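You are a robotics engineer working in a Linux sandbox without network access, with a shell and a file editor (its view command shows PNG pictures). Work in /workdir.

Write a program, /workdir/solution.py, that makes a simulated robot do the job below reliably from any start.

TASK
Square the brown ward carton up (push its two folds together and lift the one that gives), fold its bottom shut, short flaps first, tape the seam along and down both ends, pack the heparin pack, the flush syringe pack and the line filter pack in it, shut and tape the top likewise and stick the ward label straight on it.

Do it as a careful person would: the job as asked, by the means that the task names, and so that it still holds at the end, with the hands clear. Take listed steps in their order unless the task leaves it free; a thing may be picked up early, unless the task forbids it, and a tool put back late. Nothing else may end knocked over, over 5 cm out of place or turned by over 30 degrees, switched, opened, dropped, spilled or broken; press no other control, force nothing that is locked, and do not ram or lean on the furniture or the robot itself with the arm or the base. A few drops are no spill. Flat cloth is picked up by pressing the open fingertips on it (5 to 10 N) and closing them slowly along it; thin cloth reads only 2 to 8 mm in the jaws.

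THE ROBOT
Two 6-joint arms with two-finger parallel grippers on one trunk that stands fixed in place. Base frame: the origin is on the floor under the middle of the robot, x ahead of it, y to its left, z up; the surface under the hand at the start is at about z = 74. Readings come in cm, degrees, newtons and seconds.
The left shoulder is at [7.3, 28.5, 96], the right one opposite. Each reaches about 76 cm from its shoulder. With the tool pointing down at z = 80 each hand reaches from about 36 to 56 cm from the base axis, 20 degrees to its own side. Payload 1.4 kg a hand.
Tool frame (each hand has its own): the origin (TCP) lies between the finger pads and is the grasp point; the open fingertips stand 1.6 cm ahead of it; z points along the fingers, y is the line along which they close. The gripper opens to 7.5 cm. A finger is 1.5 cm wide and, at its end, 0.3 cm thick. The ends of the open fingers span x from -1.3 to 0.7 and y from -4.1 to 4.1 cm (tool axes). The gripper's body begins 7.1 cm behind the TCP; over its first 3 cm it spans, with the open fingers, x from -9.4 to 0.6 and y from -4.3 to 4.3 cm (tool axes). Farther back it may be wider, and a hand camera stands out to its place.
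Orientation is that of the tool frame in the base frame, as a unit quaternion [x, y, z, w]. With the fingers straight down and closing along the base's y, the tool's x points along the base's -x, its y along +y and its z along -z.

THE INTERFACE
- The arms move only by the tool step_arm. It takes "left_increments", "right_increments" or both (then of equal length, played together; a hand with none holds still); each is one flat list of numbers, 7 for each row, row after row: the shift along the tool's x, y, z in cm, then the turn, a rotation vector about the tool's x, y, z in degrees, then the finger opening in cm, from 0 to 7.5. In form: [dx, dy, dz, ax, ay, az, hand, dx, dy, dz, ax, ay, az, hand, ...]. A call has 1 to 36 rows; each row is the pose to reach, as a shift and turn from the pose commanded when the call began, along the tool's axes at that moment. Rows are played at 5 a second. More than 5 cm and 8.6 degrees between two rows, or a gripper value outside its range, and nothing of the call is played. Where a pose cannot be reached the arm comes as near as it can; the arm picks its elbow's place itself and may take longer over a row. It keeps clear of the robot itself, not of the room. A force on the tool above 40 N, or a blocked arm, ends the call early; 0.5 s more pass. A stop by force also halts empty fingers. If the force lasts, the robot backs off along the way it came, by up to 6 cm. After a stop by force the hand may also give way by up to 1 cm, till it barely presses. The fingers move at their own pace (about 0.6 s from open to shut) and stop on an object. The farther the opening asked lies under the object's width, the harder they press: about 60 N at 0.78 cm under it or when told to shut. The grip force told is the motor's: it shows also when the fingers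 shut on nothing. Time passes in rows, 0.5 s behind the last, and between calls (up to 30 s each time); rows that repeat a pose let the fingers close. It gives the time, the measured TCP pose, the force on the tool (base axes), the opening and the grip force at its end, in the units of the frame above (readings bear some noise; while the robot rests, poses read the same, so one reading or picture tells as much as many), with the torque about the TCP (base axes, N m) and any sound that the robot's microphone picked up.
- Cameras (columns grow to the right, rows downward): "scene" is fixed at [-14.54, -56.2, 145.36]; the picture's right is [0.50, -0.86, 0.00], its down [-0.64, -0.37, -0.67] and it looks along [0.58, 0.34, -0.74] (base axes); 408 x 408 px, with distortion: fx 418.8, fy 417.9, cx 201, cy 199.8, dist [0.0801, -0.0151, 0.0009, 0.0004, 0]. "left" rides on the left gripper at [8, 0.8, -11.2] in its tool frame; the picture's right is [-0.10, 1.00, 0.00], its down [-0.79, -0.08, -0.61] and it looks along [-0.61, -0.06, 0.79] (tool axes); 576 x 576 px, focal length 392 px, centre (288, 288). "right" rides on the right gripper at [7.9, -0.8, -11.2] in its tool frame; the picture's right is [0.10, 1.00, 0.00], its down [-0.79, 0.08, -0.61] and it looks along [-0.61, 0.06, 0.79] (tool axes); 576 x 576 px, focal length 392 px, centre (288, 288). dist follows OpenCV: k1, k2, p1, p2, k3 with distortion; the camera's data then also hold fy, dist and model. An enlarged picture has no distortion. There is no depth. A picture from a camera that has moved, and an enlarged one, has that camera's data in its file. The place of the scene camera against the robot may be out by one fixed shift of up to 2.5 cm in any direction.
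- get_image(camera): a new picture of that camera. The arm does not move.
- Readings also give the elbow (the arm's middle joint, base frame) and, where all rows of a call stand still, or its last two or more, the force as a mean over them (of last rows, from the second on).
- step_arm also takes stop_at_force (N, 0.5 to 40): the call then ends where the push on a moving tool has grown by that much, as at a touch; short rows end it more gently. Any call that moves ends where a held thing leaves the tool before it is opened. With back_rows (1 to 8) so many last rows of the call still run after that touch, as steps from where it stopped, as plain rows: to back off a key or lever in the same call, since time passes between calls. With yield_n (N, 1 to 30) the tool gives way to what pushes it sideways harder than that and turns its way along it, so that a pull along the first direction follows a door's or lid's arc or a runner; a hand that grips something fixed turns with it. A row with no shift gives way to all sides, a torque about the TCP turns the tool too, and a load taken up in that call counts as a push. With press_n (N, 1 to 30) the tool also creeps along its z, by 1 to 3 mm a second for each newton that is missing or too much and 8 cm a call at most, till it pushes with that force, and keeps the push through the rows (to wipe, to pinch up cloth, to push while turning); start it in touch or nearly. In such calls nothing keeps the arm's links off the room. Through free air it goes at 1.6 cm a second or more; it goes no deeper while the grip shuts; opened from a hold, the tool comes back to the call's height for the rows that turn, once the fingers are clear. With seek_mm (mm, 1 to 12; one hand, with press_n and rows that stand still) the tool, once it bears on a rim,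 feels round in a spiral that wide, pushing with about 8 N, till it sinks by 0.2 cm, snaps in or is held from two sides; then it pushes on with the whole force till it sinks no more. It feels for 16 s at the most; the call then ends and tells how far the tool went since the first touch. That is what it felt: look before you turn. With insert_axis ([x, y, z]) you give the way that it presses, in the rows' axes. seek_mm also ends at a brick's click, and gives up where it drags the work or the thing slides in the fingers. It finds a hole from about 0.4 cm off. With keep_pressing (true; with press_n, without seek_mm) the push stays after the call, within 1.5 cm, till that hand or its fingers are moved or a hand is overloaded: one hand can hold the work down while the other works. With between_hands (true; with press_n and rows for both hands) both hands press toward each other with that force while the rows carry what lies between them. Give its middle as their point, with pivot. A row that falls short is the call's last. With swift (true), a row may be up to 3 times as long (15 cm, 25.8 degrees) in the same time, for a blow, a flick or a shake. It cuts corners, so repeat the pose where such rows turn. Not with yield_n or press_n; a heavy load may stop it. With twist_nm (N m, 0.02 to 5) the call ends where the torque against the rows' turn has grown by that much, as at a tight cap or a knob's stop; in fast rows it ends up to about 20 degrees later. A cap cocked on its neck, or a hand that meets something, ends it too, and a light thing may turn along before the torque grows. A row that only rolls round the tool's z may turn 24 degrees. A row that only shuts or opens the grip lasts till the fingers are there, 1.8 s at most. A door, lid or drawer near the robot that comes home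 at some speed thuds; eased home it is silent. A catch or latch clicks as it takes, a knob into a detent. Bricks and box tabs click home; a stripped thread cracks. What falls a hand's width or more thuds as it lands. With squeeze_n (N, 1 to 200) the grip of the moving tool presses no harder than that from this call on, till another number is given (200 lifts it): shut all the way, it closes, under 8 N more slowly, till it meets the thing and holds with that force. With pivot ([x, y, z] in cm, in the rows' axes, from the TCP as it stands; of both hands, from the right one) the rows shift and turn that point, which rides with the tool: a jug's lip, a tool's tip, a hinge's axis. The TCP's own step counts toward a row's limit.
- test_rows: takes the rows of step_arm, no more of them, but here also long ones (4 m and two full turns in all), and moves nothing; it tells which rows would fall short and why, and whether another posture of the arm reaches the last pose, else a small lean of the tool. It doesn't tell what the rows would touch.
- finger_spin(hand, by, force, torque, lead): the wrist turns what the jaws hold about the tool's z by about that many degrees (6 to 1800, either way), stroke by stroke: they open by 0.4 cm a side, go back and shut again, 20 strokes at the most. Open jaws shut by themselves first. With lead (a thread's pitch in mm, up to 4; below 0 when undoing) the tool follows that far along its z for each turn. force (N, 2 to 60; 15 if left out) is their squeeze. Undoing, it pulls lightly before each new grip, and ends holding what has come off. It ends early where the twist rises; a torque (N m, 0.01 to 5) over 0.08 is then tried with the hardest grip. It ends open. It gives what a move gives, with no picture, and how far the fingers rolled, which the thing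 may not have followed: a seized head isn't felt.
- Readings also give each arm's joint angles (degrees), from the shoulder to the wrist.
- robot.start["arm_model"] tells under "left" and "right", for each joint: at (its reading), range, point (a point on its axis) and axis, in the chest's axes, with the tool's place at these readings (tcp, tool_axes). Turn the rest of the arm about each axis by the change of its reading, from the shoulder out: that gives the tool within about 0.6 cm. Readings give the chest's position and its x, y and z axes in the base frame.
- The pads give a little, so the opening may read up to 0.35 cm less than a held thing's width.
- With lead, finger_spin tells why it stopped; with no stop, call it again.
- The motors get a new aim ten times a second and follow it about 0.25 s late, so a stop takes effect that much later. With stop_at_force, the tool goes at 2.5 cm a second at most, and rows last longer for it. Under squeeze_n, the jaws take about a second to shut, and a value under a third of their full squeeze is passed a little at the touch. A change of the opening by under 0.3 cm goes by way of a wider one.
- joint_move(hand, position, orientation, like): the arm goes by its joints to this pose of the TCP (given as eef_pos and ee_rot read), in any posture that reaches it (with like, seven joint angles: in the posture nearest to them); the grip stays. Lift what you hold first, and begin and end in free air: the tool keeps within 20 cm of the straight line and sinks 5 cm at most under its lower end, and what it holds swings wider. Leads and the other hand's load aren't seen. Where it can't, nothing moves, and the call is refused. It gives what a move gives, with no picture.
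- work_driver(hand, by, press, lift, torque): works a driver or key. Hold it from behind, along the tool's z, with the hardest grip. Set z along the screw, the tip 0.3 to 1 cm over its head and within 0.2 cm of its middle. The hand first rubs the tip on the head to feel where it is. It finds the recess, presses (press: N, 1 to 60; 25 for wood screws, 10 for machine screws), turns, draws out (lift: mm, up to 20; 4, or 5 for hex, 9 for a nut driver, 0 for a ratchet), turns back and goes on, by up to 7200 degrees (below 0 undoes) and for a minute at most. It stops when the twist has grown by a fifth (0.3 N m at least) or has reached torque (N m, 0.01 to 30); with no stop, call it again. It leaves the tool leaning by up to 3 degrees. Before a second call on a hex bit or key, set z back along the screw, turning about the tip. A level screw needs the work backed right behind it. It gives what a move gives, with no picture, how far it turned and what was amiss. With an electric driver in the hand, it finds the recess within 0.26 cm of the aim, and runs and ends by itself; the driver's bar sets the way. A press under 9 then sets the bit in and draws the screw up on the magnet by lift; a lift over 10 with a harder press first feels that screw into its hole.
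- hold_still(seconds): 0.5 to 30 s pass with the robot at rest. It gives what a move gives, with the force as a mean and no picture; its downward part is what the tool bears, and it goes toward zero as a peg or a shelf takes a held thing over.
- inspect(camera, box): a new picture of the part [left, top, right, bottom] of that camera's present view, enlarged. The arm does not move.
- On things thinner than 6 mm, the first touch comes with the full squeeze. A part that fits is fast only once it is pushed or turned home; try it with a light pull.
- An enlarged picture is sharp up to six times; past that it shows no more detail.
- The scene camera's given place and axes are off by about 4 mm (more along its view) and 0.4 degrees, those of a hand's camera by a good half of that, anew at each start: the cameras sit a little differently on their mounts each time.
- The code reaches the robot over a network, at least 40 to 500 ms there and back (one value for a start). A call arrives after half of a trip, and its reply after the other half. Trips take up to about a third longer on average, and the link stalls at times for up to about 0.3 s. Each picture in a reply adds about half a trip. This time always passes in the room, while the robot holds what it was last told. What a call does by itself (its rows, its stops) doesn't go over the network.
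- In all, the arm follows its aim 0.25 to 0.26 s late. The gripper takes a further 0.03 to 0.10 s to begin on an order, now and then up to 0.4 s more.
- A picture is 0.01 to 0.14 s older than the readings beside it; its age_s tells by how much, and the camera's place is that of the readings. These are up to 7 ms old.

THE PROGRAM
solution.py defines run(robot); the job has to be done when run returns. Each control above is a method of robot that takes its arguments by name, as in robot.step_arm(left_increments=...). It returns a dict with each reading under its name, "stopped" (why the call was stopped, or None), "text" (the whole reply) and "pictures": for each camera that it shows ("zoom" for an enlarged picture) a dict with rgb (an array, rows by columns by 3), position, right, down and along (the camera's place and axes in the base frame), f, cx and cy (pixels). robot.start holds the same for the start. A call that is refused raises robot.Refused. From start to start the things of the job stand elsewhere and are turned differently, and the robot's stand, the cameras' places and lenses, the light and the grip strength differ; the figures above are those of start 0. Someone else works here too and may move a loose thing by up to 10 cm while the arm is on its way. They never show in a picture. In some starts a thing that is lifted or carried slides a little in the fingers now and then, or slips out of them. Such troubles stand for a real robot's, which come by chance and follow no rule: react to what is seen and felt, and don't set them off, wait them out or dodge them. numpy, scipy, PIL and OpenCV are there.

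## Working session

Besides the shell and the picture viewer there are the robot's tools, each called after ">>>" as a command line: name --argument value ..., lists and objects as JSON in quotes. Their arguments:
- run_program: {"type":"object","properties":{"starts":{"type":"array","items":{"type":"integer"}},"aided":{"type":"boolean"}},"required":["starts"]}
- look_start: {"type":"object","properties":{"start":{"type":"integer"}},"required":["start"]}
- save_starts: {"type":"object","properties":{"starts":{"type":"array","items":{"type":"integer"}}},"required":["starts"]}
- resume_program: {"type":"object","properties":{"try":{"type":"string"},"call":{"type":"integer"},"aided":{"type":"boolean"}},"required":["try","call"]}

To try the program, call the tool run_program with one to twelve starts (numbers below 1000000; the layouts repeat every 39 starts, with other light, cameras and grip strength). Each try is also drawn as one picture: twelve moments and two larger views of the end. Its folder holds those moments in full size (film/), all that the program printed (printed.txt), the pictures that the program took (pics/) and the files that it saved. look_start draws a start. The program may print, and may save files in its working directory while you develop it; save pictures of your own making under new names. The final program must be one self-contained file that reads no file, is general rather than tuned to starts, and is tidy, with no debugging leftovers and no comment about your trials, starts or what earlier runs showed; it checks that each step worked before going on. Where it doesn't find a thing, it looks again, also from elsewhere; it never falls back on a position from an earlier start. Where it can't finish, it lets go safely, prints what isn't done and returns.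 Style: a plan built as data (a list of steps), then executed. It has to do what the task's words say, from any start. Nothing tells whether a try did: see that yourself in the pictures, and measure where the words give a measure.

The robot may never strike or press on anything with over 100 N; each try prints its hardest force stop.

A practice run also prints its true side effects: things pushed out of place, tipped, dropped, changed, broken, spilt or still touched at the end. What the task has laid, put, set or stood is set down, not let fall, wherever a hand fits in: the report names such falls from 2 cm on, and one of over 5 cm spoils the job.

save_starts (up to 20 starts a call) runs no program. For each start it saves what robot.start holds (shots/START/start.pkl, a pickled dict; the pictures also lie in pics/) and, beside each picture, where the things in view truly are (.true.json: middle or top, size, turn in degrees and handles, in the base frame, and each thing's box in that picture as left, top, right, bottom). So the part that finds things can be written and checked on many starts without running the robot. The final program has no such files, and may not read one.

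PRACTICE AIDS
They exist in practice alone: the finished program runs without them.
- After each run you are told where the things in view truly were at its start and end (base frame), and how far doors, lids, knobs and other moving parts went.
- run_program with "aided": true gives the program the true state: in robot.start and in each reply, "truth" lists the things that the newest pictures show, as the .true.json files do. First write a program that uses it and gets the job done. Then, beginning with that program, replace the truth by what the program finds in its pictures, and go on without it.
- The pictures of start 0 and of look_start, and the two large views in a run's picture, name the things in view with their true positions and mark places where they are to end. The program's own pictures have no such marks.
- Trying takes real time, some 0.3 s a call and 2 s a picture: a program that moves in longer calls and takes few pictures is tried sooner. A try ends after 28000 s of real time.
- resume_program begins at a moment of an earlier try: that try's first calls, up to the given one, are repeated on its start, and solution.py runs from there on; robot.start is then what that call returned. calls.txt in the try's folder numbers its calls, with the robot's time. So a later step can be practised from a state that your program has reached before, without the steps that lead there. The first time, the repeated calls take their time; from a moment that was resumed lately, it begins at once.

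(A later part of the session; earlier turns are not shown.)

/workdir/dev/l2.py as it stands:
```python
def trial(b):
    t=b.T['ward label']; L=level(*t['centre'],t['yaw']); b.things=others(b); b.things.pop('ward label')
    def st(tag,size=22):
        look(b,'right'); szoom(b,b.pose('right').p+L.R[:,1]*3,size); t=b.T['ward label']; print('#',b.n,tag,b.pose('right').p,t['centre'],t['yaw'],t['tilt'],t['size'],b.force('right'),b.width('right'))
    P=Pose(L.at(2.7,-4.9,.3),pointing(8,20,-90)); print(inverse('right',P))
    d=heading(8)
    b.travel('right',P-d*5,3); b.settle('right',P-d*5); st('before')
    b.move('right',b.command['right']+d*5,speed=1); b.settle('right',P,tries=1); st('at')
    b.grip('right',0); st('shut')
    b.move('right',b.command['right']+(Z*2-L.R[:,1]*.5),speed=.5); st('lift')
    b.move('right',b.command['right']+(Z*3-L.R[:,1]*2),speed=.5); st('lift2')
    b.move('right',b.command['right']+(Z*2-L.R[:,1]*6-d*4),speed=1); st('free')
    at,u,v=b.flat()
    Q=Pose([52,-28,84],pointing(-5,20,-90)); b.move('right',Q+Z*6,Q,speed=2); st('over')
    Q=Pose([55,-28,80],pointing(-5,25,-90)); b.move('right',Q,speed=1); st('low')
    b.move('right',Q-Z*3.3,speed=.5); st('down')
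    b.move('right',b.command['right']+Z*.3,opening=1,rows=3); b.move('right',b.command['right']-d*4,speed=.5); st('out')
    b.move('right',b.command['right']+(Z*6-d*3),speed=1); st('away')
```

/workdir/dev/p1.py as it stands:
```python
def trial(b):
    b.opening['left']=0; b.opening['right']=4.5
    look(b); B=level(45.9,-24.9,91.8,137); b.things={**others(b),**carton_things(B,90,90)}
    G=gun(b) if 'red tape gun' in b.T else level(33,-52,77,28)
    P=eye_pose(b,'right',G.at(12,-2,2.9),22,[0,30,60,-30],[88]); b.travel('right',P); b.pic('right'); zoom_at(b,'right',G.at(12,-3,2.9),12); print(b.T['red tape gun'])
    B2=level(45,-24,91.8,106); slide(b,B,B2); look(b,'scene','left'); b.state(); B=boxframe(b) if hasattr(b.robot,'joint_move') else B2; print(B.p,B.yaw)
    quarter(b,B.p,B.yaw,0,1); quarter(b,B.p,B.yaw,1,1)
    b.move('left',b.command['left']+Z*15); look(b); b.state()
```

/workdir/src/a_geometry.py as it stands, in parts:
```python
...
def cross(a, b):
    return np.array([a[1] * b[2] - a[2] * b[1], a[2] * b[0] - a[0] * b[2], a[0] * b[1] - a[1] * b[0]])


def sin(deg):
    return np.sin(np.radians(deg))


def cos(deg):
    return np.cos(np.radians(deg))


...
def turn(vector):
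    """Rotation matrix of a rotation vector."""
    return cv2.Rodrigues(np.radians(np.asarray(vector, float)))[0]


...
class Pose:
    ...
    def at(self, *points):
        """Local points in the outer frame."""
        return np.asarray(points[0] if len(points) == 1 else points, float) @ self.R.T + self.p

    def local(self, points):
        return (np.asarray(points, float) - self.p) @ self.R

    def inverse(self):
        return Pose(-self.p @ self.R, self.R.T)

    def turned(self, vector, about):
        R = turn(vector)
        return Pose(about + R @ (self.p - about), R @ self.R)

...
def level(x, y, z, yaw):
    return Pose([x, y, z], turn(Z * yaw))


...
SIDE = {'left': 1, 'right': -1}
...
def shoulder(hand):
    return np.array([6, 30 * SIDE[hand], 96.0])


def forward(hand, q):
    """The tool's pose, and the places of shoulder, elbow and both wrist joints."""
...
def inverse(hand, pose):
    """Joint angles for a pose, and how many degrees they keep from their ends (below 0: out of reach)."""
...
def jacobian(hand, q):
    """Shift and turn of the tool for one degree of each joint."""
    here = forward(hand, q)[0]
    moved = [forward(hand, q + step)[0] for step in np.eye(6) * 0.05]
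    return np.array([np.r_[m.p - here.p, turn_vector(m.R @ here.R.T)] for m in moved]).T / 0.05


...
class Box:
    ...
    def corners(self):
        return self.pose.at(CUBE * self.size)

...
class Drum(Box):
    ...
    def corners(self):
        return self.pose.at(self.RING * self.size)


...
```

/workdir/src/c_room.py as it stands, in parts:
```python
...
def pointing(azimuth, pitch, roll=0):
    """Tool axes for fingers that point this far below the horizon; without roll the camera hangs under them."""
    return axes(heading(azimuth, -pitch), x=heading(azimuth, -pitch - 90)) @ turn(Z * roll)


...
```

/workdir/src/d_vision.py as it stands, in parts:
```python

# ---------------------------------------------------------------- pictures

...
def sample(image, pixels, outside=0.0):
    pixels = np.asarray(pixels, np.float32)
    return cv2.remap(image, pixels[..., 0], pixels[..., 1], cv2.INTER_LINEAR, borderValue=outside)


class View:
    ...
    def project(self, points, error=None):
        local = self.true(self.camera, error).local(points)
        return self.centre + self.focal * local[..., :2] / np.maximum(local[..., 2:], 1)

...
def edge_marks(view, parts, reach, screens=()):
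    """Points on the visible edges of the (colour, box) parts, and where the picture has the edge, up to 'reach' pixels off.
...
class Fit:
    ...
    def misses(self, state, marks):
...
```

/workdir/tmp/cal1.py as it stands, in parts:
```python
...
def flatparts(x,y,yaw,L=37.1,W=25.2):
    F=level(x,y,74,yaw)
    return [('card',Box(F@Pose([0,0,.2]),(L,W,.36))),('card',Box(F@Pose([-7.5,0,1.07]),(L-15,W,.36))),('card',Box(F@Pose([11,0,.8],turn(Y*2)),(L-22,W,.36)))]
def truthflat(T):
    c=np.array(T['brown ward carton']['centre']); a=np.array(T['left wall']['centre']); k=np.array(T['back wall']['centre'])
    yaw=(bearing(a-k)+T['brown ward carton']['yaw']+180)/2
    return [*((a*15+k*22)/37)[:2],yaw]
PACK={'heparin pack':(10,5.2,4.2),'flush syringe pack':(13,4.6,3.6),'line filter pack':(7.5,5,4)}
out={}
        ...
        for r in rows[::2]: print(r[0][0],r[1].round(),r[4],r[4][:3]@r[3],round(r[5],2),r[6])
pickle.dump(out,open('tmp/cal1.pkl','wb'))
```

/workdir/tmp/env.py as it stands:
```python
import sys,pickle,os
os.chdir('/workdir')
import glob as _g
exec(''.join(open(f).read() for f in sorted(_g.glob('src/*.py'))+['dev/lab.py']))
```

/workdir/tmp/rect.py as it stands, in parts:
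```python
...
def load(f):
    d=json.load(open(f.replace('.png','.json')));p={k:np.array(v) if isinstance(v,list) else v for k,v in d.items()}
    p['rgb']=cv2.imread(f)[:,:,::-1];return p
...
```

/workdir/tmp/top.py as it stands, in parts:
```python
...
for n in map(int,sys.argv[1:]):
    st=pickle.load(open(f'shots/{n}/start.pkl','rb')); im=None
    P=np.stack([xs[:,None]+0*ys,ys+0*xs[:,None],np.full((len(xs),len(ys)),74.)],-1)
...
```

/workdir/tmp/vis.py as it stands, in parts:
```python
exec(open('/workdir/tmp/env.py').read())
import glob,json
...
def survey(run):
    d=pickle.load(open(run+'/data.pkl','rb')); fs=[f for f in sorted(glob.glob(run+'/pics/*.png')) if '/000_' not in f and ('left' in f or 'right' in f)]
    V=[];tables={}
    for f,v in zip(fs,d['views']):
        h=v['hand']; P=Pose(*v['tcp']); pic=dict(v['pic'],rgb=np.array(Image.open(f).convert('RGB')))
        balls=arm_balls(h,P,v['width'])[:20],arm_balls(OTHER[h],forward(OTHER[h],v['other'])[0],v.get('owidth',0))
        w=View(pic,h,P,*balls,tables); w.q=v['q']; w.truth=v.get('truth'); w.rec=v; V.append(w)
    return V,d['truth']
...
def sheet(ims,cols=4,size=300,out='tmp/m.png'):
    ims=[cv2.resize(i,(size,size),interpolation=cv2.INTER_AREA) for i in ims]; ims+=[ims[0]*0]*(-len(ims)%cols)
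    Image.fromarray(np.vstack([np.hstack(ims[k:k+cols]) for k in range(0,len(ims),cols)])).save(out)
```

View /workdir/tmp/m.png

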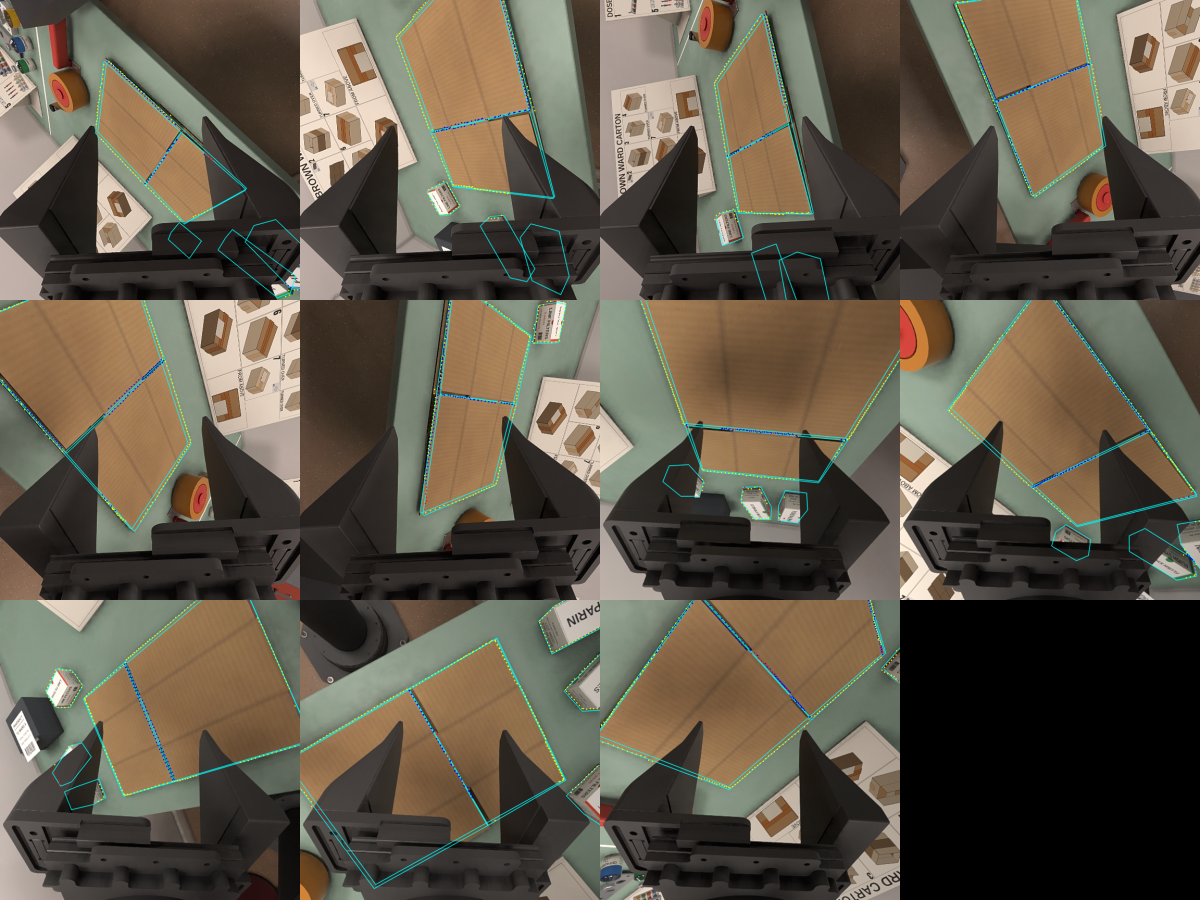

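```bash
cd /workdir && cat > tmp/cal2.py <<'E'
src=open('/workdir/tmp/cal1.py').read(); exec(src[:src.index('out={}')])
C=pickle.load(open('tmp/cal1.pkl','rb')); out={}
for run in C:
    V,T=survey(run); x0=truthflat(T)
    packs=[('pack',Box(level(*T[k]['centre'],T[k]['yaw']),s)) for k,s in PACK.items() if k in T]
    for v,r in zip(V,C[run]): v.error=r[4]; v.spread=np.array([5,5,5,.5,.5,.5])
    ok=[v for v,r in zip(V,C[run]) if r[5]>.75 and r[6]>90]
    f=Fit(ok[::3],lambda x:flatparts(*x)+packs,[*x0,37.1,25.2],[.05,.05,.4,1,1],reaches=(5,3,3)); print(run,f.values-[*x0,0,0],f.match)
    rows=[]
    for v in ok:
        v.spread=np.array([9,9,9,2,2,2.]); model=lambda x:flatparts(*x,*f.values[3:])+packs
        g=Fit([v],model,f.values[:3],[.01,.01,.01],reaches=(5,3,3)); st=np.r_[g.values,v.error]; m=[edge_marks(v,model(g.values),3)]; w=m[0][:,7]
        mi=g.misses(st,m); J=np.column_stack([(g.misses(st+s,m)-mi)/.01 for s in np.eye(9)[3:]*.01]); H=J.T*(w/16)@J+np.diag(v.spread**-2.)
        rows.append((v.hand,v.q,v.tool.p,v.tool.R,v.error,H))
    out[run]=rows
pickle.dump(out,open('tmp/cal2.pkl','wb'))
E
python3 tmp/cal2.py; cat > tmp/cal3.py <<'E'
exec(open('/workdir/tmp/env.py').read())
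C=pickle.load(open('tmp/cal2.pkl','rb'))
def grav(h,q):
    def U(q):
        P,j=forward(h,q); return 9.8*.01*(1.0*(j[0][2]+j[1][2])/2+1.0*(j[1][2]+j[2][2])/2+.4*j[3][2]+.7*P.at(-3,0,-11)[2])
    return np.array([-(U(q+s)-U(q-s))/np.radians(.2) for s in np.eye(6)*.1])
def feats(h,q,R,kind):
    J=jacobian(h,q)[[3,4,5,0,1,2]]; tau=grav(h,q); F=[];S=[]
    F.append(J); S+=[.5,.5,.5,2,2,3]
    M=np.zeros((6,6)); M[:3,:3]=R; M[3:,3:]=R; F.append(M); S+=[.3]*3+[.25]*3 if 'big' not in kind else [3]*3+[1]*3
    if 'base' in kind: F.append(np.eye(6)); S+=[1]*3+[.5]*3
    if 'g' in kind.split(): F.append(J*tau); S+=[.01,.1,.1,1,1,1]
    if 'b' in kind.split(): F.append(J*np.tanh(tau/.05)); S+=[.01,.5,.5,1,1,1]
    if 'r' in kind.split(): K=J.copy(); K[3:]=0; F.append(K); S+=[.5,.5,.5,2,2,3]
    return np.hstack(F),np.array(S)
for kind in ('','big','g','g b','g r','g base','big g b r base'):
    tot=[];res=[]
    for run,rows in C.items():
        for h in SIDE:
            R=[r for r in rows if r[0]==h]; A=[];y=[];Fs=[]
            for _,q,p,Rm,e,H in R:
                F,S=feats(h,q,Rm,kind); L=np.linalg.cholesky(np.linalg.inv(np.linalg.inv(H)+np.diag([.15]*3+[.08]*3)**2)).T; A.append(L@F); y.append(L@e); Fs.append(F)
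            A=np.vstack(A); y=np.concatenate(y); x=np.linalg.solve(A.T@A+np.diag(S**-2.),A.T@y)
            tot.append(((A@x-y)**2).mean()); res+=[r[4]-F@x for r,F in zip(R,Fs)]
            if kind in('g','g r'): print(run[-2:],h[0],len(R),x[:6],x[6:12],x[13:])
    print(repr(kind),np.array(tot),np.sqrt((np.array(res)**2).mean(0)))
E
python3 tmp/cal3.py
```

```text
runs/051_start22 [ 0.   -0.    0.01 36.77 25.11] 0.8564397046759639
runs/051_start9 [ 0.03  0.01 -0.31 37.08 25.4 ] 0.8123791102514507
runs/051_start21 [-0.02 -0.03  0.34 36.69 25.44] 0.8105590062111802
'' [3.27 3.21 4.51 6.12 1.94 2.95] [0.85 0.76 0.42 0.34 0.41 0.44]
'big' [3.27 3.2  4.52 6.08 1.93 2.95] [0.86 0.76 0.43 0.34 0.41 0.44]
22 l 21 [-0.09  0.3   0.53 -1.02 -1.25 -2.2 ] [-0.1  -0.9   0.02  0.23  0.05  0.07] [-0.01  0.09 -0.8  -0.03  2.6 ]
22 r 18 [ 0.5   0.35 -0.24  0.73  1.01 -2.47] [ 0.26 -0.35 -0.02  0.37 -0.05  0.09] [-0.05 -0.06  0.5  -0.4   0.95]
t9 l 17 [ 2.36 -1.21  0.97 -4.17  3.82 -2.55] [ 0.16 -0.88  0.03  0.52 -0.09 -0.36] [ 0.01  0.28 -1.07  0.09  2.65]
t9 r 19 [ 0.18  2.19 -2.03  3.91  0.31  3.42] [-0.06 -0.6   0.07 -0.21 -0.3   1.07] [-0.17 -0.15  0.64 -1.26  1.15]
21 l 16 [-0.44  0.83 -0.28  2.36  1.32  0.6 ] [-0.19  0.15 -0.01  0.18  0.01 -0.15] [-0.   -0.05  0.96  0.8   0.01]
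21 r 17 [ 0.89  0.65 -0.34  0.38  0.96 -2.52] [ 0.22  0.16 -0.03  0.05  0.08  0.02] [ 0.07 -0.07  0.34  0.08 -0.09]
'g' [2.99 2.76 3.98 4.02 1.77 2.89] [0.83 0.77 0.41 0.33 0.4  0.42]
'g b' [2.77 2.59 3.85 3.62 1.75 2.7 ] [0.82 0.76 0.41 0.33 0.39 0.42]
22 l 21 [-0.15  0.5   0.17  0.43 -2.1  -1.94] [-0.13 -0.76  0.    0.19  0.13  0.09] [ 0.01 -0.05 -0.53  0.28  1.16 -0.19 -0.07 -0.07 -1.06  0.97 -0.49]
22 r 18 [ 0.18  0.01 -0.13  0.52  0.54 -1.7 ] [ 0.22 -0.35 -0.    0.4  -0.12  0.15] [-0.03 -0.04  0.62 -0.41  0.8   0.71  0.01  0.01  0.21  0.53 -0.39]
t9 l 17 [ 2.17 -0.51  0.6  -2.06  2.9  -1.42] [ 0.17 -0.54  0.01  0.3   0.02 -0.31] [-0.    0.09 -0.71  0.07  0.74  0.26 -0.12 -0.12 -1.94  1.17 -1.17]
t9 r 19 [ 0.07  0.73 -1.27  2.17 -0.1   0.97] [-0.19 -0.7   0.03 -0.11 -0.14  1.05] [-0.09 -0.04  0.92 -1.12  1.08  0.2   0.11  0.11  1.71  0.57  2.54]
21 l 16 [-0.53  0.65 -0.14  1.32  1.07  0.58] [-0.13  0.07 -0.    0.24 -0.03 -0.2 ] [0.   0.02 1.01 0.61 0.42 0.41 0.05 0.05 0.83 0.44 0.3 ]
21 r 17 [ 0.76  0.46 -0.25  0.25  1.38 -0.88] [ 0.24  0.04 -0.01  0.08  0.02  0.04] [ 0.07 -0.05  0.47 -0.19 -0.03  0.67  0.    0.    0.   -0.7  -1.15]
'g r' [2.49 2.61 3.22 3.7  1.6  2.6 ] [0.78 0.74 0.41 0.32 0.36 0.39]
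'g base' [2.31 2.39 3.24 2.81 1.5  1.96] [0.75 0.72 0.39 0.33 0.35 0.39]
'big g b r base' [2.13 2.04 2.73 2.26 1.47 1.82] [0.73 0.69 0.38 0.32 0.34 0.37]
```

```bash
cd /workdir && python3 - <<'E'
exec(open('/workdir/tmp/env.py').read())
D=[('left',[-0.09,0.3,0.53,-1.5,-1.25,-2.2]),('right',[0.5,0.35,-0.24,1,1.01,-2.47]),('left',[2.36,-1.21,1.3,-4.8,3.82,-2.55]),('right',[0.18,2.19,-2.3,4.3,0.31,3.42]),('left',[-0.44,0.83,-0.28,3,1.32,0.6]),('right',[0.89,0.65,-0.34,0.6,0.96,-2.52])]
for h,d in D:
    out=[]
    for r,z,p in ((35,78,90),(45,78,70),(55,80,45),(35,95,60),(22,100,90),(60,85,20)):
        P=Pose(shoulder(h)*[1,1,0]+[r,0,z],pointing(0,p)); q=inverse(h,P)[0]; out.append(forward(h,q+d)[0].p-P.p)
    print(h,np.round(out,1).tolist())
E
sed -n 1,12p runs/051_start22/calls.txt | cut -c1-200; python3 - <<'E'
import pickle
d=pickle.load(open('/workdir/runs/051_start22/data.pkl','rb'))
for v in d['views'][31:37]: print(v['hand'],v['q'],v['other'])
E
```

```text
left [[0.2, -0.1, -0.4], [0.2, -0.1, -0.4], [0.1, -0.1, -0.2], [0.3, -0.1, -0.3], [0.4, -0.2, -0.4], [-0.0, -0.1, -0.1]]
right [[-0.4, -0.2, -0.0], [-0.4, -0.1, -0.2], [-0.3, -0.0, -0.4], [-0.3, -0.2, -0.2], [-0.3, -0.3, 0.1], [-0.2, 0.0, -0.6]]
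left [[1.6, -0.2, 0.1], [1.5, -0.6, 0.8], [1.2, -1.0, 1.6], [1.3, -0.2, 0.7], [1.5, 0.3, -0.3], [0.5, -1.2, 2.1]]
right [[-0.9, 0.3, -0.2], [-1.0, 0.3, -0.9], [-0.8, 0.3, -1.6], [-0.7, 0.3, -0.5], [-0.7, 0.2, 0.4], [-0.2, 0.4, -2.2]]
left [[-1.3, 0.6, -0.1], [-1.3, 0.7, -0.7], [-1.1, 0.8, -1.3], [-1.1, 0.6, -0.7], [-1.1, 0.5, 0.1], [-0.7, 0.8, -1.7]]
right [[-0.2, 0.1, -0.2], [-0.2, 0.2, -0.4], [-0.2, 0.4, -0.5], [-0.1, 0.1, -0.3], [-0.1, -0.1, -0.1], [-0.1, 0.5, -0.6]]
1 2.7 s step_arm
2 5.0 s step_arm
3 5.3 s get_image
4 7.1 s step_arm
5 7.4 s get_image
6 9.2 s step_arm
7 9.5 s get_image
8 11.3 s step_arm
9 11.6 s get_image
10 13.6 s step_arm
11 13.8 s get_image
12 15.6 s step_arm
right [ -9.1 -38.1 140.1  43.7  97.9 -85.2] [47.3 15.9 72.  77.  90.3 -1. ]
right [  4.5 -25.5 140.9  27.4 105.  -95.1] [47.3 15.9 72.  77.  90.3 -1. ]
right [ 13.7 -13.6 133.4  35.8 118.3 -87. ] [47.3 15.8 72.  77.  90.3 -1. ]
right [   5.5   13.7   90.6   66.6  115.  -100.9] [47.3 15.9 72.  77.  90.3 -1. ]
right [-36.6  42.6  81.5  77.3  49.   30.7] [47.3 15.9 72.  77.  90.3 -1. ]
right [-13.   40.2  74.   77.2  60.5  64.9] [47.3 15.9 72.  77.  90.2 -1. ]
```

```bash
cd /workdir && cat > tmp/cal4.py <<'E'
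src=open('/workdir/tmp/cal1.py').read(); exec(src[:src.index('out={}')])
C=pickle.load(open('tmp/cal1.pkl','rb')); D={}
for run in C:
    V,T=survey(run); x0=truthflat(T); rows=[]
    P0=[[*T[k]['centre'][:2],T[k]['yaw']] for k in PACK]
    parts=flatparts(*x0,36.8,25.3)+[('pack',Box(level(p[0],p[1],74+s[2]/2,p[2]),s)) for p,s in zip(P0,PACK.values())]
    for v,r in zip(V,C[run]):
        if r[5]<.75 or r[6]<90: continue
        v.error=r[4]; v.spread=np.array([9,9,9,2,2,2.]); Fit([v],lambda x:parts,[0],[1],reaches=(5,3))
        m=edge_marks(v,parts,3); rows.append((v.hand,v.q,(v.tool.inverse()@v.camera).p,(v.tool.inverse()@v.camera).R,v.tool.p,m[(m[:,7]>0)&(m[:,8]==0)],v.focal))
    D[run]=(x0,P0,rows)
pickle.dump(D,open('tmp/cal4.pkl','wb'))
E
python3 tmp/cal4.py; cat > tmp/cal5.py <<'E'
src=open('/workdir/tmp/cal1.py').read(); exec(src[:src.index('out={}')])
src=open('/workdir/tmp/cal3.py').read(); exec(src[src.index('def grav'):src.index('def feats')])
D=pickle.load(open('tmp/cal4.pkl','rb'))
for kind in sys.argv[1:]:
  print('==',kind)
  for run,(x0,P0,rows) in D.items():
    tau=[grav(r[0],r[1]) for r in rows]
    S=np.r_[[.05,.05,.3,.5,.5,.3],[.05,.05,.3]*3,np.tile(np.r_[[2,2,2,4,4,4],[.3]*3,[.25]*3,np.array([1e-3,.1,.1,1,1,1])*(1 if 'g' in kind else 1e-3),np.array([1e-3,.5,.5,1,1,1])*(1 if 'b' in kind else 1e-3),[.01 if 'f' in kind else 1e-5],[1 if 't' in kind else 1e-3]*3],2)]
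    def res(x,prior=True):
        x=x*S; parts=[b.corners()+Z*x[5] for c,b in flatparts(*(x0+x[:3]),36.8+x[3],25.3+x[4])]+[Box(level(p[0]+d[0],p[1]+d[1],74+s[2]/2,p[2]+d[2]),s).corners() for p,d,s in zip(P0,x[6:15].reshape(3,3),PACK.values())]
        Cn=np.vstack(parts); out=[]
        for (h,q,mp,mR,tp,m,f),t in zip(rows,tau):
            c=x[15:].reshape(2,-1)[int(h=='right')]
            P=forward(h,q+c[:6]+c[12:18]*t+c[18:24]*np.tanh(t/.05))[0]+(tp-forward(h,q)[0].p)+c[25:28]; cam=P@Pose(mp+c[9:12],turn(c[6:9])@mR)
            a,b=Cn[m[:,0].astype(int)],Cn[m[:,1].astype(int)]; l=cam.local(a+(b-a)*m[:,2:3]); out.append(((288+f*(1+c[24])*l[:,:2]/l[:,2:]-m[:,5:7])*m[:,3:5]).sum(1))
        return np.r_[np.concatenate(out)/4,x/S] if prior else out
    r=least_squares(res,np.zeros(len(S)),loss='soft_l1',f_scale=3,diff_step=None,max_nfev=12); x=r.x*S; o=res(r.x,False)
    print(run[-2:],'rms',np.sqrt((np.concatenate(o)**2).mean()).round(2),'size',x[3:6])
    for c in x[15:].reshape(2,-1): print('   ',c[:6],c[6:12],*([c[13:18]] if 'g' in kind else []),*([c[19:24]] if 'b' in kind else []),*([c[24].round(3)] if 'f' in kind else []),*([c[25:28]] if 't' in kind else []))
E
time python3 tmp/cal5.py - g gb gft
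```

```text
== -
22 rms 2.09 size [-0.19  0.05  0.16]
    [ 0.01 -0.29  1.59 -1.81 -1.55 -2.02] [-0.3  -0.84  0.09  0.41 -0.08  0.23]
    [ 0.34 -0.23  0.2   0.6   1.06 -2.5 ] [ 0.02 -0.18  0.03  0.5  -0.14 -0.39]
t9 rms 2.74 size [-0.1  -0.06  0.31]
    [ 3.77 -0.46  0.37 -2.9   4.35 -2.54] [ 0.4  -0.97  0.04  0.82  0.08 -0.34]
    [-0.46  0.28 -0.29  3.45  0.08  3.66] [-0.66 -0.53  0.19 -0.09 -0.56  0.47]
21 rms 2.03 size [-0.17  0.11  0.16]
    [-0.46  0.82 -0.09  2.36  1.19  1.13] [-0.32 -0.08  0.04  0.15 -0.15 -0.15]
    [ 1.31  0.46 -0.82  0.84  1.23 -2.68] [-0.02  0.23 -0.01 -0.14 -0.03  0.06]
== g
22 rms 1.9 size [-0.14  0.08  0.03]
    [-0.05  0.46  0.89 -1.34 -1.39 -2.19] [-0.27 -0.94  0.07  0.44 -0.08  0.2 ] [-0.05  0.1  -0.86 -0.16  6.17]
    [ 0.5  -0.01  0.32  0.53  1.18 -2.5 ] [ 0.07 -0.31  0.03  0.54 -0.11 -0.19] [-0.   -0.11  0.61 -0.54  0.62]
t9 rms 2.54 size [ 0.25  0.19 -0.09]
    [ 3.17 -1.54  1.05 -4.07  4.35 -2.75] [ 0.31 -0.9   0.04  0.87  0.05 -0.19] [ 0.02  0.33 -1.05  1.15  3.86]
    [-0.03  1.51 -1.3   3.44  0.2   3.63] [-0.46 -0.5   0.16 -0.05 -0.46  0.8 ] [-0.13 -0.02  0.43 -0.57  5.49]
21 rms 1.93 size [-0.2   0.1   0.15]
    [-0.37  2.43 -1.91  2.62  1.33  1.05] [-0.21 -0.07  0.02  0.23 -0.06 -0.26] [-0.12  0.2   0.42  0.05  1.48]
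    [ 1.3   0.06 -0.34  0.9   1.24 -2.67] [-0.02  0.22 -0.   -0.16 -0.04  0.15] [ 0.04 -0.11  0.51 -0.07  0.42]
== gb
22 rms 1.88 size [-0.16  0.07  0.02]
    [-0.07  0.46  0.84 -1.01 -1.39 -2.26] [-0.32 -0.92  0.07  0.43 -0.1   0.21] [-0.04  0.07 -0.78 -0.83  0.2 ] [ 0.03  0.05 -0.24  0.19  0.57]
    [ 0.5   0.15  0.2   0.53  1.16 -2.55] [ 0.03 -0.32  0.03  0.53 -0.13 -0.19] [-0.02 -0.1   0.3  -0.39  0.53] [ 0.01  0.01  0.09 -0.04 -0.  ]
t9 rms 2.45 size [ 0.36  0.29 -0.13]
    [ 3.09 -0.82  0.51 -3.55  4.34 -2.61] [ 0.15 -1.12  0.07  1.08 -0.06 -0.3 ] [-0.02  0.38 -1.13 -1.13  0.3 ] [-0.05  0.03 -0.6   0.41  0.46]
    [-0.17  1.67 -1.62  3.78  0.14  3.37] [-0.26 -0.68  0.14  0.03 -0.38  0.89] [-0.13 -0.01 -0.19 -0.05  0.16] [-0.02 -0.1   0.26 -0.17  0.6 ]
21 rms 1.89 size [-0.19  0.09  0.15]
    [-0.37  2.19 -1.82  2.34  1.32  1.04] [-0.2   0.01  0.01  0.25 -0.04 -0.26] [-0.11  0.21  0.6  -0.49  0.31] [ 0.13 -0.11  0.14  0.22  0.13]
    [ 1.21 -0.24 -0.34  0.91  1.2  -2.75] [-0.1   0.18  0.   -0.13 -0.08  0.2 ] [ 0.1  -0.07 -0.01  0.47 -0.01] [-0.08 -0.02  0.2  -0.1   0.14]
== gft
22 rms 1.78 size [-0.25  0.06 -0.01]
    [-0.46  1.07 -0.25 -0.79 -1.45 -2.52] [-0.32 -0.82  0.03 -0.04 -0.08  0.89] [-0.08 -0.   -0.29 -0.33  3.62] -0.015 [-0.63  0.26 -0.61]
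    [ 0.52 -1.1   0.62  0.66  1.19 -2.65] [-0.01 -0.26  0.04  0.24 -0.15 -0.19] [ 0.08  0.03  0.3  -0.21 -0.33] -0.016 [ 0.67  0.   -0.36]
t9 rms 2.18 size [-0.17  0.07 -0.1 ]
    [ 1.86 -0.47 -0.54 -3.55  4.26 -3.33] [ 0.1  -0.77  0.05  0.01 -0.07  1.18] [-0.03  0.1   0.33  0.92  0.97] -0.03 [-1.23  0.12 -0.82]
    [ 0.3  -1.64  1.65  3.    0.26  3.31] [-0.26 -0.71  0.13 -0.18 -0.34  0.41] [ 0.09 -0.05  0.63 -0.15  3.83] -0.012 [ 1.89 -0.19 -0.68]
21 rms 1.86 size [-0.3   0.01  0.24]
    [ 0.07  2.34 -1.77  2.53  1.35  1.29] [-0.11 -0.09  0.02  0.26 -0.03 -0.35] [-0.11  0.24  0.25  0.    1.81] 0.002 [0.65 0.09 0.28]
    [ 0.72  0.39 -0.43  0.13  1.27 -2.92] [ 0.01  0.47 -0.   -0.4  -0.03  0.48] [ 0.06  0.06  0.69  1.24 -0.39] -0.008 [0.29 0.35 0.63]
real	1m28.253s
user	1m42.908s
sys	0m0.432s
```

```bash
cd /workdir && python3 - <<'E'
import pickle
print({(round(pickle.load(open(f'shots/{n}/start.pkl','rb'))['pictures'][c]['f'],1),tuple(sorted(pickle.load(open(f'shots/{n}/start.pkl','rb'))['pictures'][c])))for n in range(0,39,3) for c in ('left','right')})
s=open('tmp/cal5.py').read()
s=s.replace("[1 if 't' in kind else 1e-3]*3]","[1 if 't' in kind else 1e-3]*3,[.5 if 'r' in kind else 1e-3]*5]")
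s=s.replace("; cam=P@Pose","\n            if 'r' in kind or 'R' in kind: P=Pose(tp+forward(h,q+np.r_[c[28:33],0])[0].p-forward(h,q)[0].p+c[25:28],P.R)\n            cam=P@Pose")
s=s.replace("*([c[25:28]] if 't' in kind else []))","*([c[25:28]] if 't' in kind else []),*([c[28:33]] if 'r' in kind else []))")
open('tmp/cal5.py','w').write(s)
E
time python3 tmp/cal5.py R r rg
```

```text
{(391.8, ('age_s', 'along', 'cx', 'cy', 'down', 'f', 'position', 'rgb', 'right'))}
== R
22 rms 2.58 size [-0.26 -0.01  0.25]
    [-0.49 -0.06 -0.06 -0.23 -2.17 -2.34] [-0.32 -0.96  0.09  0.32  0.12  0.63]
    [ 0.51  0.11  0.11  0.43  1.27 -2.37] [ 0.05 -0.22  0.07  0.55 -0.35 -0.37]
t9 rms 4.53 size [ 0.39 -0.01 -0.11]
    [ 3.89 -0.71 -0.71 -2.89  2.71 -2.18] [-0.54  0.32  0.04 -0.06 -0.07 -0.68]
    [-0.2   0.59  0.59  2.41 -0.48  3.34] [-1.16 -0.45  0.14  0.1  -0.6   0.74]
21 rms 2.93 size [-0.46 -0.    0.56]
    [0.01 0.77 0.77 3.16 1.66 1.86] [-0.37 -0.29  0.09  0.39 -0.5   0.01]
    [ 0.82  0.15  0.15  0.59  1.65 -3.15] [-0.29  0.12  0.1  -0.09 -0.51 -0.18]
== r
22 rms 1.9 size [-0.28  0.05  0.11]
    [-0.2  -0.11 -0.11 -0.45 -1.04 -2.3 ] [-0.28 -0.77  0.01  0.41  0.12  0.15] [ 0.12  0.18  0.83 -0.6  -2.66]
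    [ 0.48  0.07  0.07  0.26  1.3  -2.47] [-0.02 -0.15  0.06  0.42 -0.39 -0.33] [ 0.26 -0.03  0.07  1.06  0.37]
t9 rms 2.57 size [-0.2  -0.04  0.25]
    [ 3.13 -0.55 -0.55 -2.22  4.84 -2.95] [ 0.31 -0.83  0.01  0.8   0.22 -0.53] [ 3.88 -0.04  0.19 -2.32  3.06]
    [-0.38  0.6   0.6   2.42  0.11  3.48] [-0.6  -0.6   0.1  -0.05 -0.27  0.42] [-0.1   0.22  0.03  3.05  0.34]
21 rms 2.02 size [-0.15  0.14  0.13]
    [-0.44  0.48  0.48  1.94  1.24  1.08] [-0.33 -0.05  0.03  0.11 -0.23 -0.13] [-0.43  0.81 -0.03  2.57  1.19]
    [ 1.31  0.06  0.06  0.23  1.12 -2.64] [ 0.11  0.26  0.01 -0.14 -0.15  0.01] [ 1.24  0.5  -0.77  0.98  1.39]
== rg
22 rms 1.78 size [-0.21  0.13 -0.05]
    [-0.23  0.17  0.17  0.7  -1.06 -2.44] [-0.2  -0.78 -0.02  0.36  0.17  0.16] [-0.17  0.05 -1.31 -0.15  1.21] [-0.04  0.49  0.61 -0.27 -2.25]
    [ 0.64  0.16  0.16  0.66  1.47 -2.41] [ 0.03 -0.3   0.06  0.48 -0.36 -0.19] [-0.06 -0.13  0.5  -1.   -0.37] [ 0.36  0.19 -0.11  0.8   0.32]
t9 rms 2.39 size [ 0.08  0.15 -0.07]
    [ 2.73 -0.2  -0.19 -0.78  4.62 -3.14] [ 0.11 -1.11  0.01  0.88  0.15 -0.67] [-0.19  0.04 -2.47 -1.72  0.46] [ 3.23  0.38  0.46 -2.69  3.19]
    [0.06 0.82 0.82 3.38 0.17 3.68] [-0.29 -0.52  0.06 -0.03 -0.11  0.85] [-0.08 -0.42  1.87 -0.26  4.93] [-0.18  0.16 -0.6   2.83 -0.01]
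21 rms 1.93 size [-0.18  0.11  0.13]
    [-0.34  0.56  0.56  2.27  1.32  1.11] [-0.21 -0.07  0.03  0.2  -0.16 -0.19] [-0.19  0.2   0.77  0.06  1.1 ] [-0.39  1.18 -0.72  2.78  1.38]
    [ 1.44  0.2   0.2   0.82  1.15 -2.53] [ 0.06  0.15  0.02 -0.12 -0.17  0.13] [ 0.05 -0.29  1.07 -0.39  0.59] [ 1.24  0.41 -0.76  0.87  1.37]
real	2m44.616s
user	2m56.127s
sys	0m0.509s
```

```bash
cd /workdir && cat > tmp/cal6.py <<'E'
src=open('/workdir/tmp/cal1.py').read(); exec(src[:src.index('out={}')])
src=open('/workdir/tmp/cal3.py').read(); exec(src[src.index('def grav'):src.index('def feats')])
D=pickle.load(open('tmp/cal4.pkl','rb'))
lin={}
for run,(x0,P0,rows) in D.items():
    S0=np.r_[[.05,.05,.3,.3,.3,.3],[.05,.05,.3]*3]
    def corners(x): return np.vstack([b.corners()+Z*x[5] for c,b in flatparts(*(x0+x[:3]),36.7+x[3],25.3+x[4])]+[Box(level(p[0]+d[0],p[1]+d[1],74+s[2]/2,p[2]+d[2]),s).corners() for p,d,s in zip(P0,x[6:15].reshape(3,3),PACK.values())])
    C0=corners(np.zeros(15)); Cs=[corners(s) for s in np.eye(15)*.01]; L=[]
    for (h,q,mp,mR,tp,m,f) in rows:
        T=Pose(tp,forward(h,q)[0].R)
        def mis(Cn,e):
            cam=(T@Pose(mp,mR)).turned(e[:3],tp)+e[3:]; a,b=Cn[m[:,0].astype(int)],Cn[m[:,1].astype(int)]; l=cam.local(a+(b-a)*m[:,2:3]); return ((288+f*l[:,:2]/l[:,2:]-m[:,5:7])*m[:,3:5]).sum(1)
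        r=least_squares(lambda e:np.r_[mis(C0,e),e*.2],np.zeros(6),loss='soft_l1'); e=r.x; m0=mis(C0,e)
        Je=np.column_stack([(mis(C0,e+s)-m0)/.01 for s in np.eye(6)*.01]); Jx=np.column_stack([(mis(c,e)-m0)/.01 for c in Cs])
        L.append((h,q,T.R,m0-Je@e,Je,Jx,m0,grav(h,q)))
    lin[run]=L
    print(run,'free rms',np.sqrt((np.concatenate([l[6] for l in L])**2).mean()))
def feats(h,q,R,tau,kind):
    J=jacobian(h,q)[[3,4,5,0,1,2]]; F=[J]; S=[2,2,2,4,4,4]
    M=np.zeros((6,6)); M[:3,:3]=R; M[3:,3:]=R; M[3:,:3]=R@np.array([np.cross(a,[-8,0,11.2])*.01745 for a in np.eye(3)]).T; F.append(M); S+=[.25]*3+[.25]*3
    k=kind.split()
    if 'g' in k: F.append(J*tau); S+=[.01,.1,.1,1,1,1]
    if 'b' in k: F.append(J*np.tanh(tau/.05)); S+=[.01,.5,.5,1,1,1]
    if 's' in k: F.append(J*(q-[0,20,90,40,90,0])/50); S+=[1]*6
    if 'sin' in k: F+=[J*sin(q),J*cos(q)]; S+=[1]*12
    if 'sin2' in k: F+=[J*sin(2*q),J*cos(2*q)]; S+=[.5]*12
    if 'base' in k: F.append(np.eye(6)); S+=[1]*3+[.5]*3
    return np.hstack(F),np.array(S)
for kind in sys.argv[1:]:
    print('==',kind)
    for run,L in lin.items():
        A=[];y=[]
        for h,q,R,b,Je,Jx,m0,tau in L:
            F,S=feats(h,q,R,tau,kind); K=Je@F; A.append(np.hstack([Jx]+([K,K*0] if h=='left' else [K*0,K]))); y.append(-b)
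        A=np.vstack(A); y=np.concatenate(y); S=np.r_[S0,S,S]; w=np.ones(len(y))
        for it in range(4): x=np.linalg.solve(A.T*w@A/16+np.diag(S**-2.),A.T*w@y/16); r=A@x-y; w=1/np.sqrt(1+(r/2)**2)
        print(run[-2:],np.sqrt((r**2).mean()).round(2),x[3:6],*(['\n  ',x[15:].reshape(2,-1)[0],'\n  ',x[15:].reshape(2,-1)[1]] if 'v' in kind.split() else []))
E
time python3 tmp/cal6.py - g "g b" "s v" "s g b" sin "sin sin2" base "sin sin2 g b base"
```

```text
runs/051_start22 free rms 1.1285743075368428
runs/051_start9 free rms 1.1658642104973327
runs/051_start21 free rms 1.1375799374528868
== -
22 2.14 [-0.08  0.09  0.06]
t9 3.33 [0.1  0.02 0.26]
21 2.07 [-0.12  0.09  0.16]
== g
22 1.94 [-0.07  0.09 -0.  ]
t9 2.74 [ 0.29  0.15 -0.12]
21 1.97 [-0.17  0.06  0.17]
== g b
22 1.89 [-0.09  0.08 -0.02]
t9 2.63 [ 0.31  0.19 -0.14]
21 1.93 [-0.16  0.06  0.17]
== s v
22 1.86 [-0.02  0.16 -0.05] 
   [-0.76 -0.52  2.34 -2.31 -1.41 -2.34 -0.27 -0.92  0.02  0.38 -0.05  0.28  0.56  0.61  0.65  0.98  0.37 -0.25] 
   [ 0.54  0.09  0.13  0.34  1.21 -2.56  0.08 -0.33  0.02  0.59 -0.14 -0.31 -0.1  -0.46 -0.3  -0.46  0.24  0.08]
t9 2.54 [ 0.42  0.25 -0.2 ] 
   [ 1.17 -1.68  2.89 -4.68  4.11 -2.84  0.15 -1.17  0.02  0.81 -0.03 -0.1   1.28  0.98  0.86  1.27  0.86 -0.4 ] 
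   [-0.03  1.77 -2.96  4.25  0.28  3.49 -0.25 -0.37  0.09 -0.14 -0.34  0.86 -0.57 -0.77  0.13 -0.52  0.24  0.02]
21 1.96 [-0.11  0.11  0.21] 
   [-1.02  1.08 -0.86  3.19  1.41  1.   -0.23 -0.11  0.01  0.2  -0.06 -0.09  0.48 -0.19  0.17  0.01  0.19 -0.11] 
   [ 1.31  0.69 -1.23  1.3   1.26 -2.54  0.01  0.22 -0.01 -0.17  0.    0.1  -0.11  0.03 -0.06 -0.4   0.06  0.01]
== s g b
22 1.81 [-0.02  0.15 -0.08]
t9 2.38 [ 0.42  0.26 -0.23]
21 1.86 [-0.14  0.08  0.2 ]
== sin
22 1.81 [-0.07  0.11 -0.03]
t9 2.45 [ 0.43  0.25 -0.22]
21 1.84 [-0.14  0.09  0.22]
== sin sin2
22 1.79 [-0.11  0.09 -0.04]
t9 2.26 [ 0.47  0.25 -0.22]
21 1.75 [-0.15  0.07  0.21]
== base
22 1.71 [-0.3   0.05 -0.11]
t9 2.25 [-0.09  0.1  -0.13]
21 1.94 [-0.21  0.04  0.07]
== sin sin2 g b base
22 1.57 [-0.27  0.07 -0.16]
t9 1.73 [-0.11  0.04 -0.17]
21 1.57 [-0.22  0.03  0.03]
real	0m7.316s
user	0m8.277s
sys	0m0.447s
```

```bash
cd /workdir && cat > tmp/rect2.py <<'E'
src=open('/workdir/tmp/cal1.py').read(); exec(src[:src.index('out={}')])
def rect(v,F,z,half,res=.08):
    g=np.arange(-half,half,res); P=np.stack(np.meshgrid(g,-g),-1); P=F.at(np.dstack([P,np.zeros(P.shape[:2])])); P[...,2]=z
    im=sample(v.rgb,v.project(P))
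    for k in range(-int(half)//2*2,int(half)+1,2):
        c=int((k+half)/res)
        for j in range(-int(half)//2*2,int(half)+1,2): cv2.circle(im,(c,int((j+half)/res)),2 if k==0 or j==0 else 1,(0,0,255),-1)
    return im
V,T=survey('runs/050_start4'); G=level(*T['red tape gun']['centre'],T['red tape gun']['yaw']); L=level(*T['ward label']['centre'],T['ward label']['yaw'])
ims=[rect(V[1],G,79.6,16),rect(V[6],L,81.5,16),rect(V[4],L,81.5,16)]
C=pickle.load(open('tmp/cal1.pkl','rb'))
for run in ('runs/051_start22',):
    V,T=survey(run); G=level(*T['red tape gun']['centre'],T['red tape gun']['yaw']); L=level(*T['ward label']['centre'],T['ward label']['yaw'])
    for v,r in zip(V,C[run]): v.error=r[4]
    def vis(v,P): return sample(v.open,v.project(P)[None]).mean()
    b=sorted(V,key=lambda v:-vis(v,G.at([[x,y,2] for x in range(-14,15,4) for y in (-4,0,4)]))+np.linalg.norm(v.camera.p-G.p)*.003)
    ims+=[rect(v,G,79,16) for v in b[:3]]
sheet(ims,3,400)
E
python3 tmp/rect2.py; ls runs/004_start2/pics runs/005_start2/pics | tr '\n' ' '
```

```text
runs/004_start2/pics: 000_left.json 000_left.png 000_right.json 000_right.png 000_scene.json 000_scene.png 001_zoom.json 001_zoom.png 005_right.json 005_right.png  runs/005_start2/pics: 000_left.json 000_left.png 000_right.json 000_right.png 000_scene.json 000_scene.png 002_right.json 002_right.png 003_zoom.json 003_zoom.png 004_zoom.json 004_zoom.png 005_zoom.json 005_zoom.png 006_zoom.json 006_zoom.png 008_zoom.json 008_zoom.png 010_right.json 010_right.png 011_zoom.json 011_zoom.png 014_right.json 014_right.png 015_zoom.json 015_zoom.png 018_right.json 018_right.png 019_zoom.json 019_zoom.png 021_right.json 021_right.png 022_zoom.json 022_zoom.png 025_right.json 025_right.png 026_zoom.json 026_zoom.png 030_right.json 030_right.png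 031_zoom.json 031_zoom.png 
```

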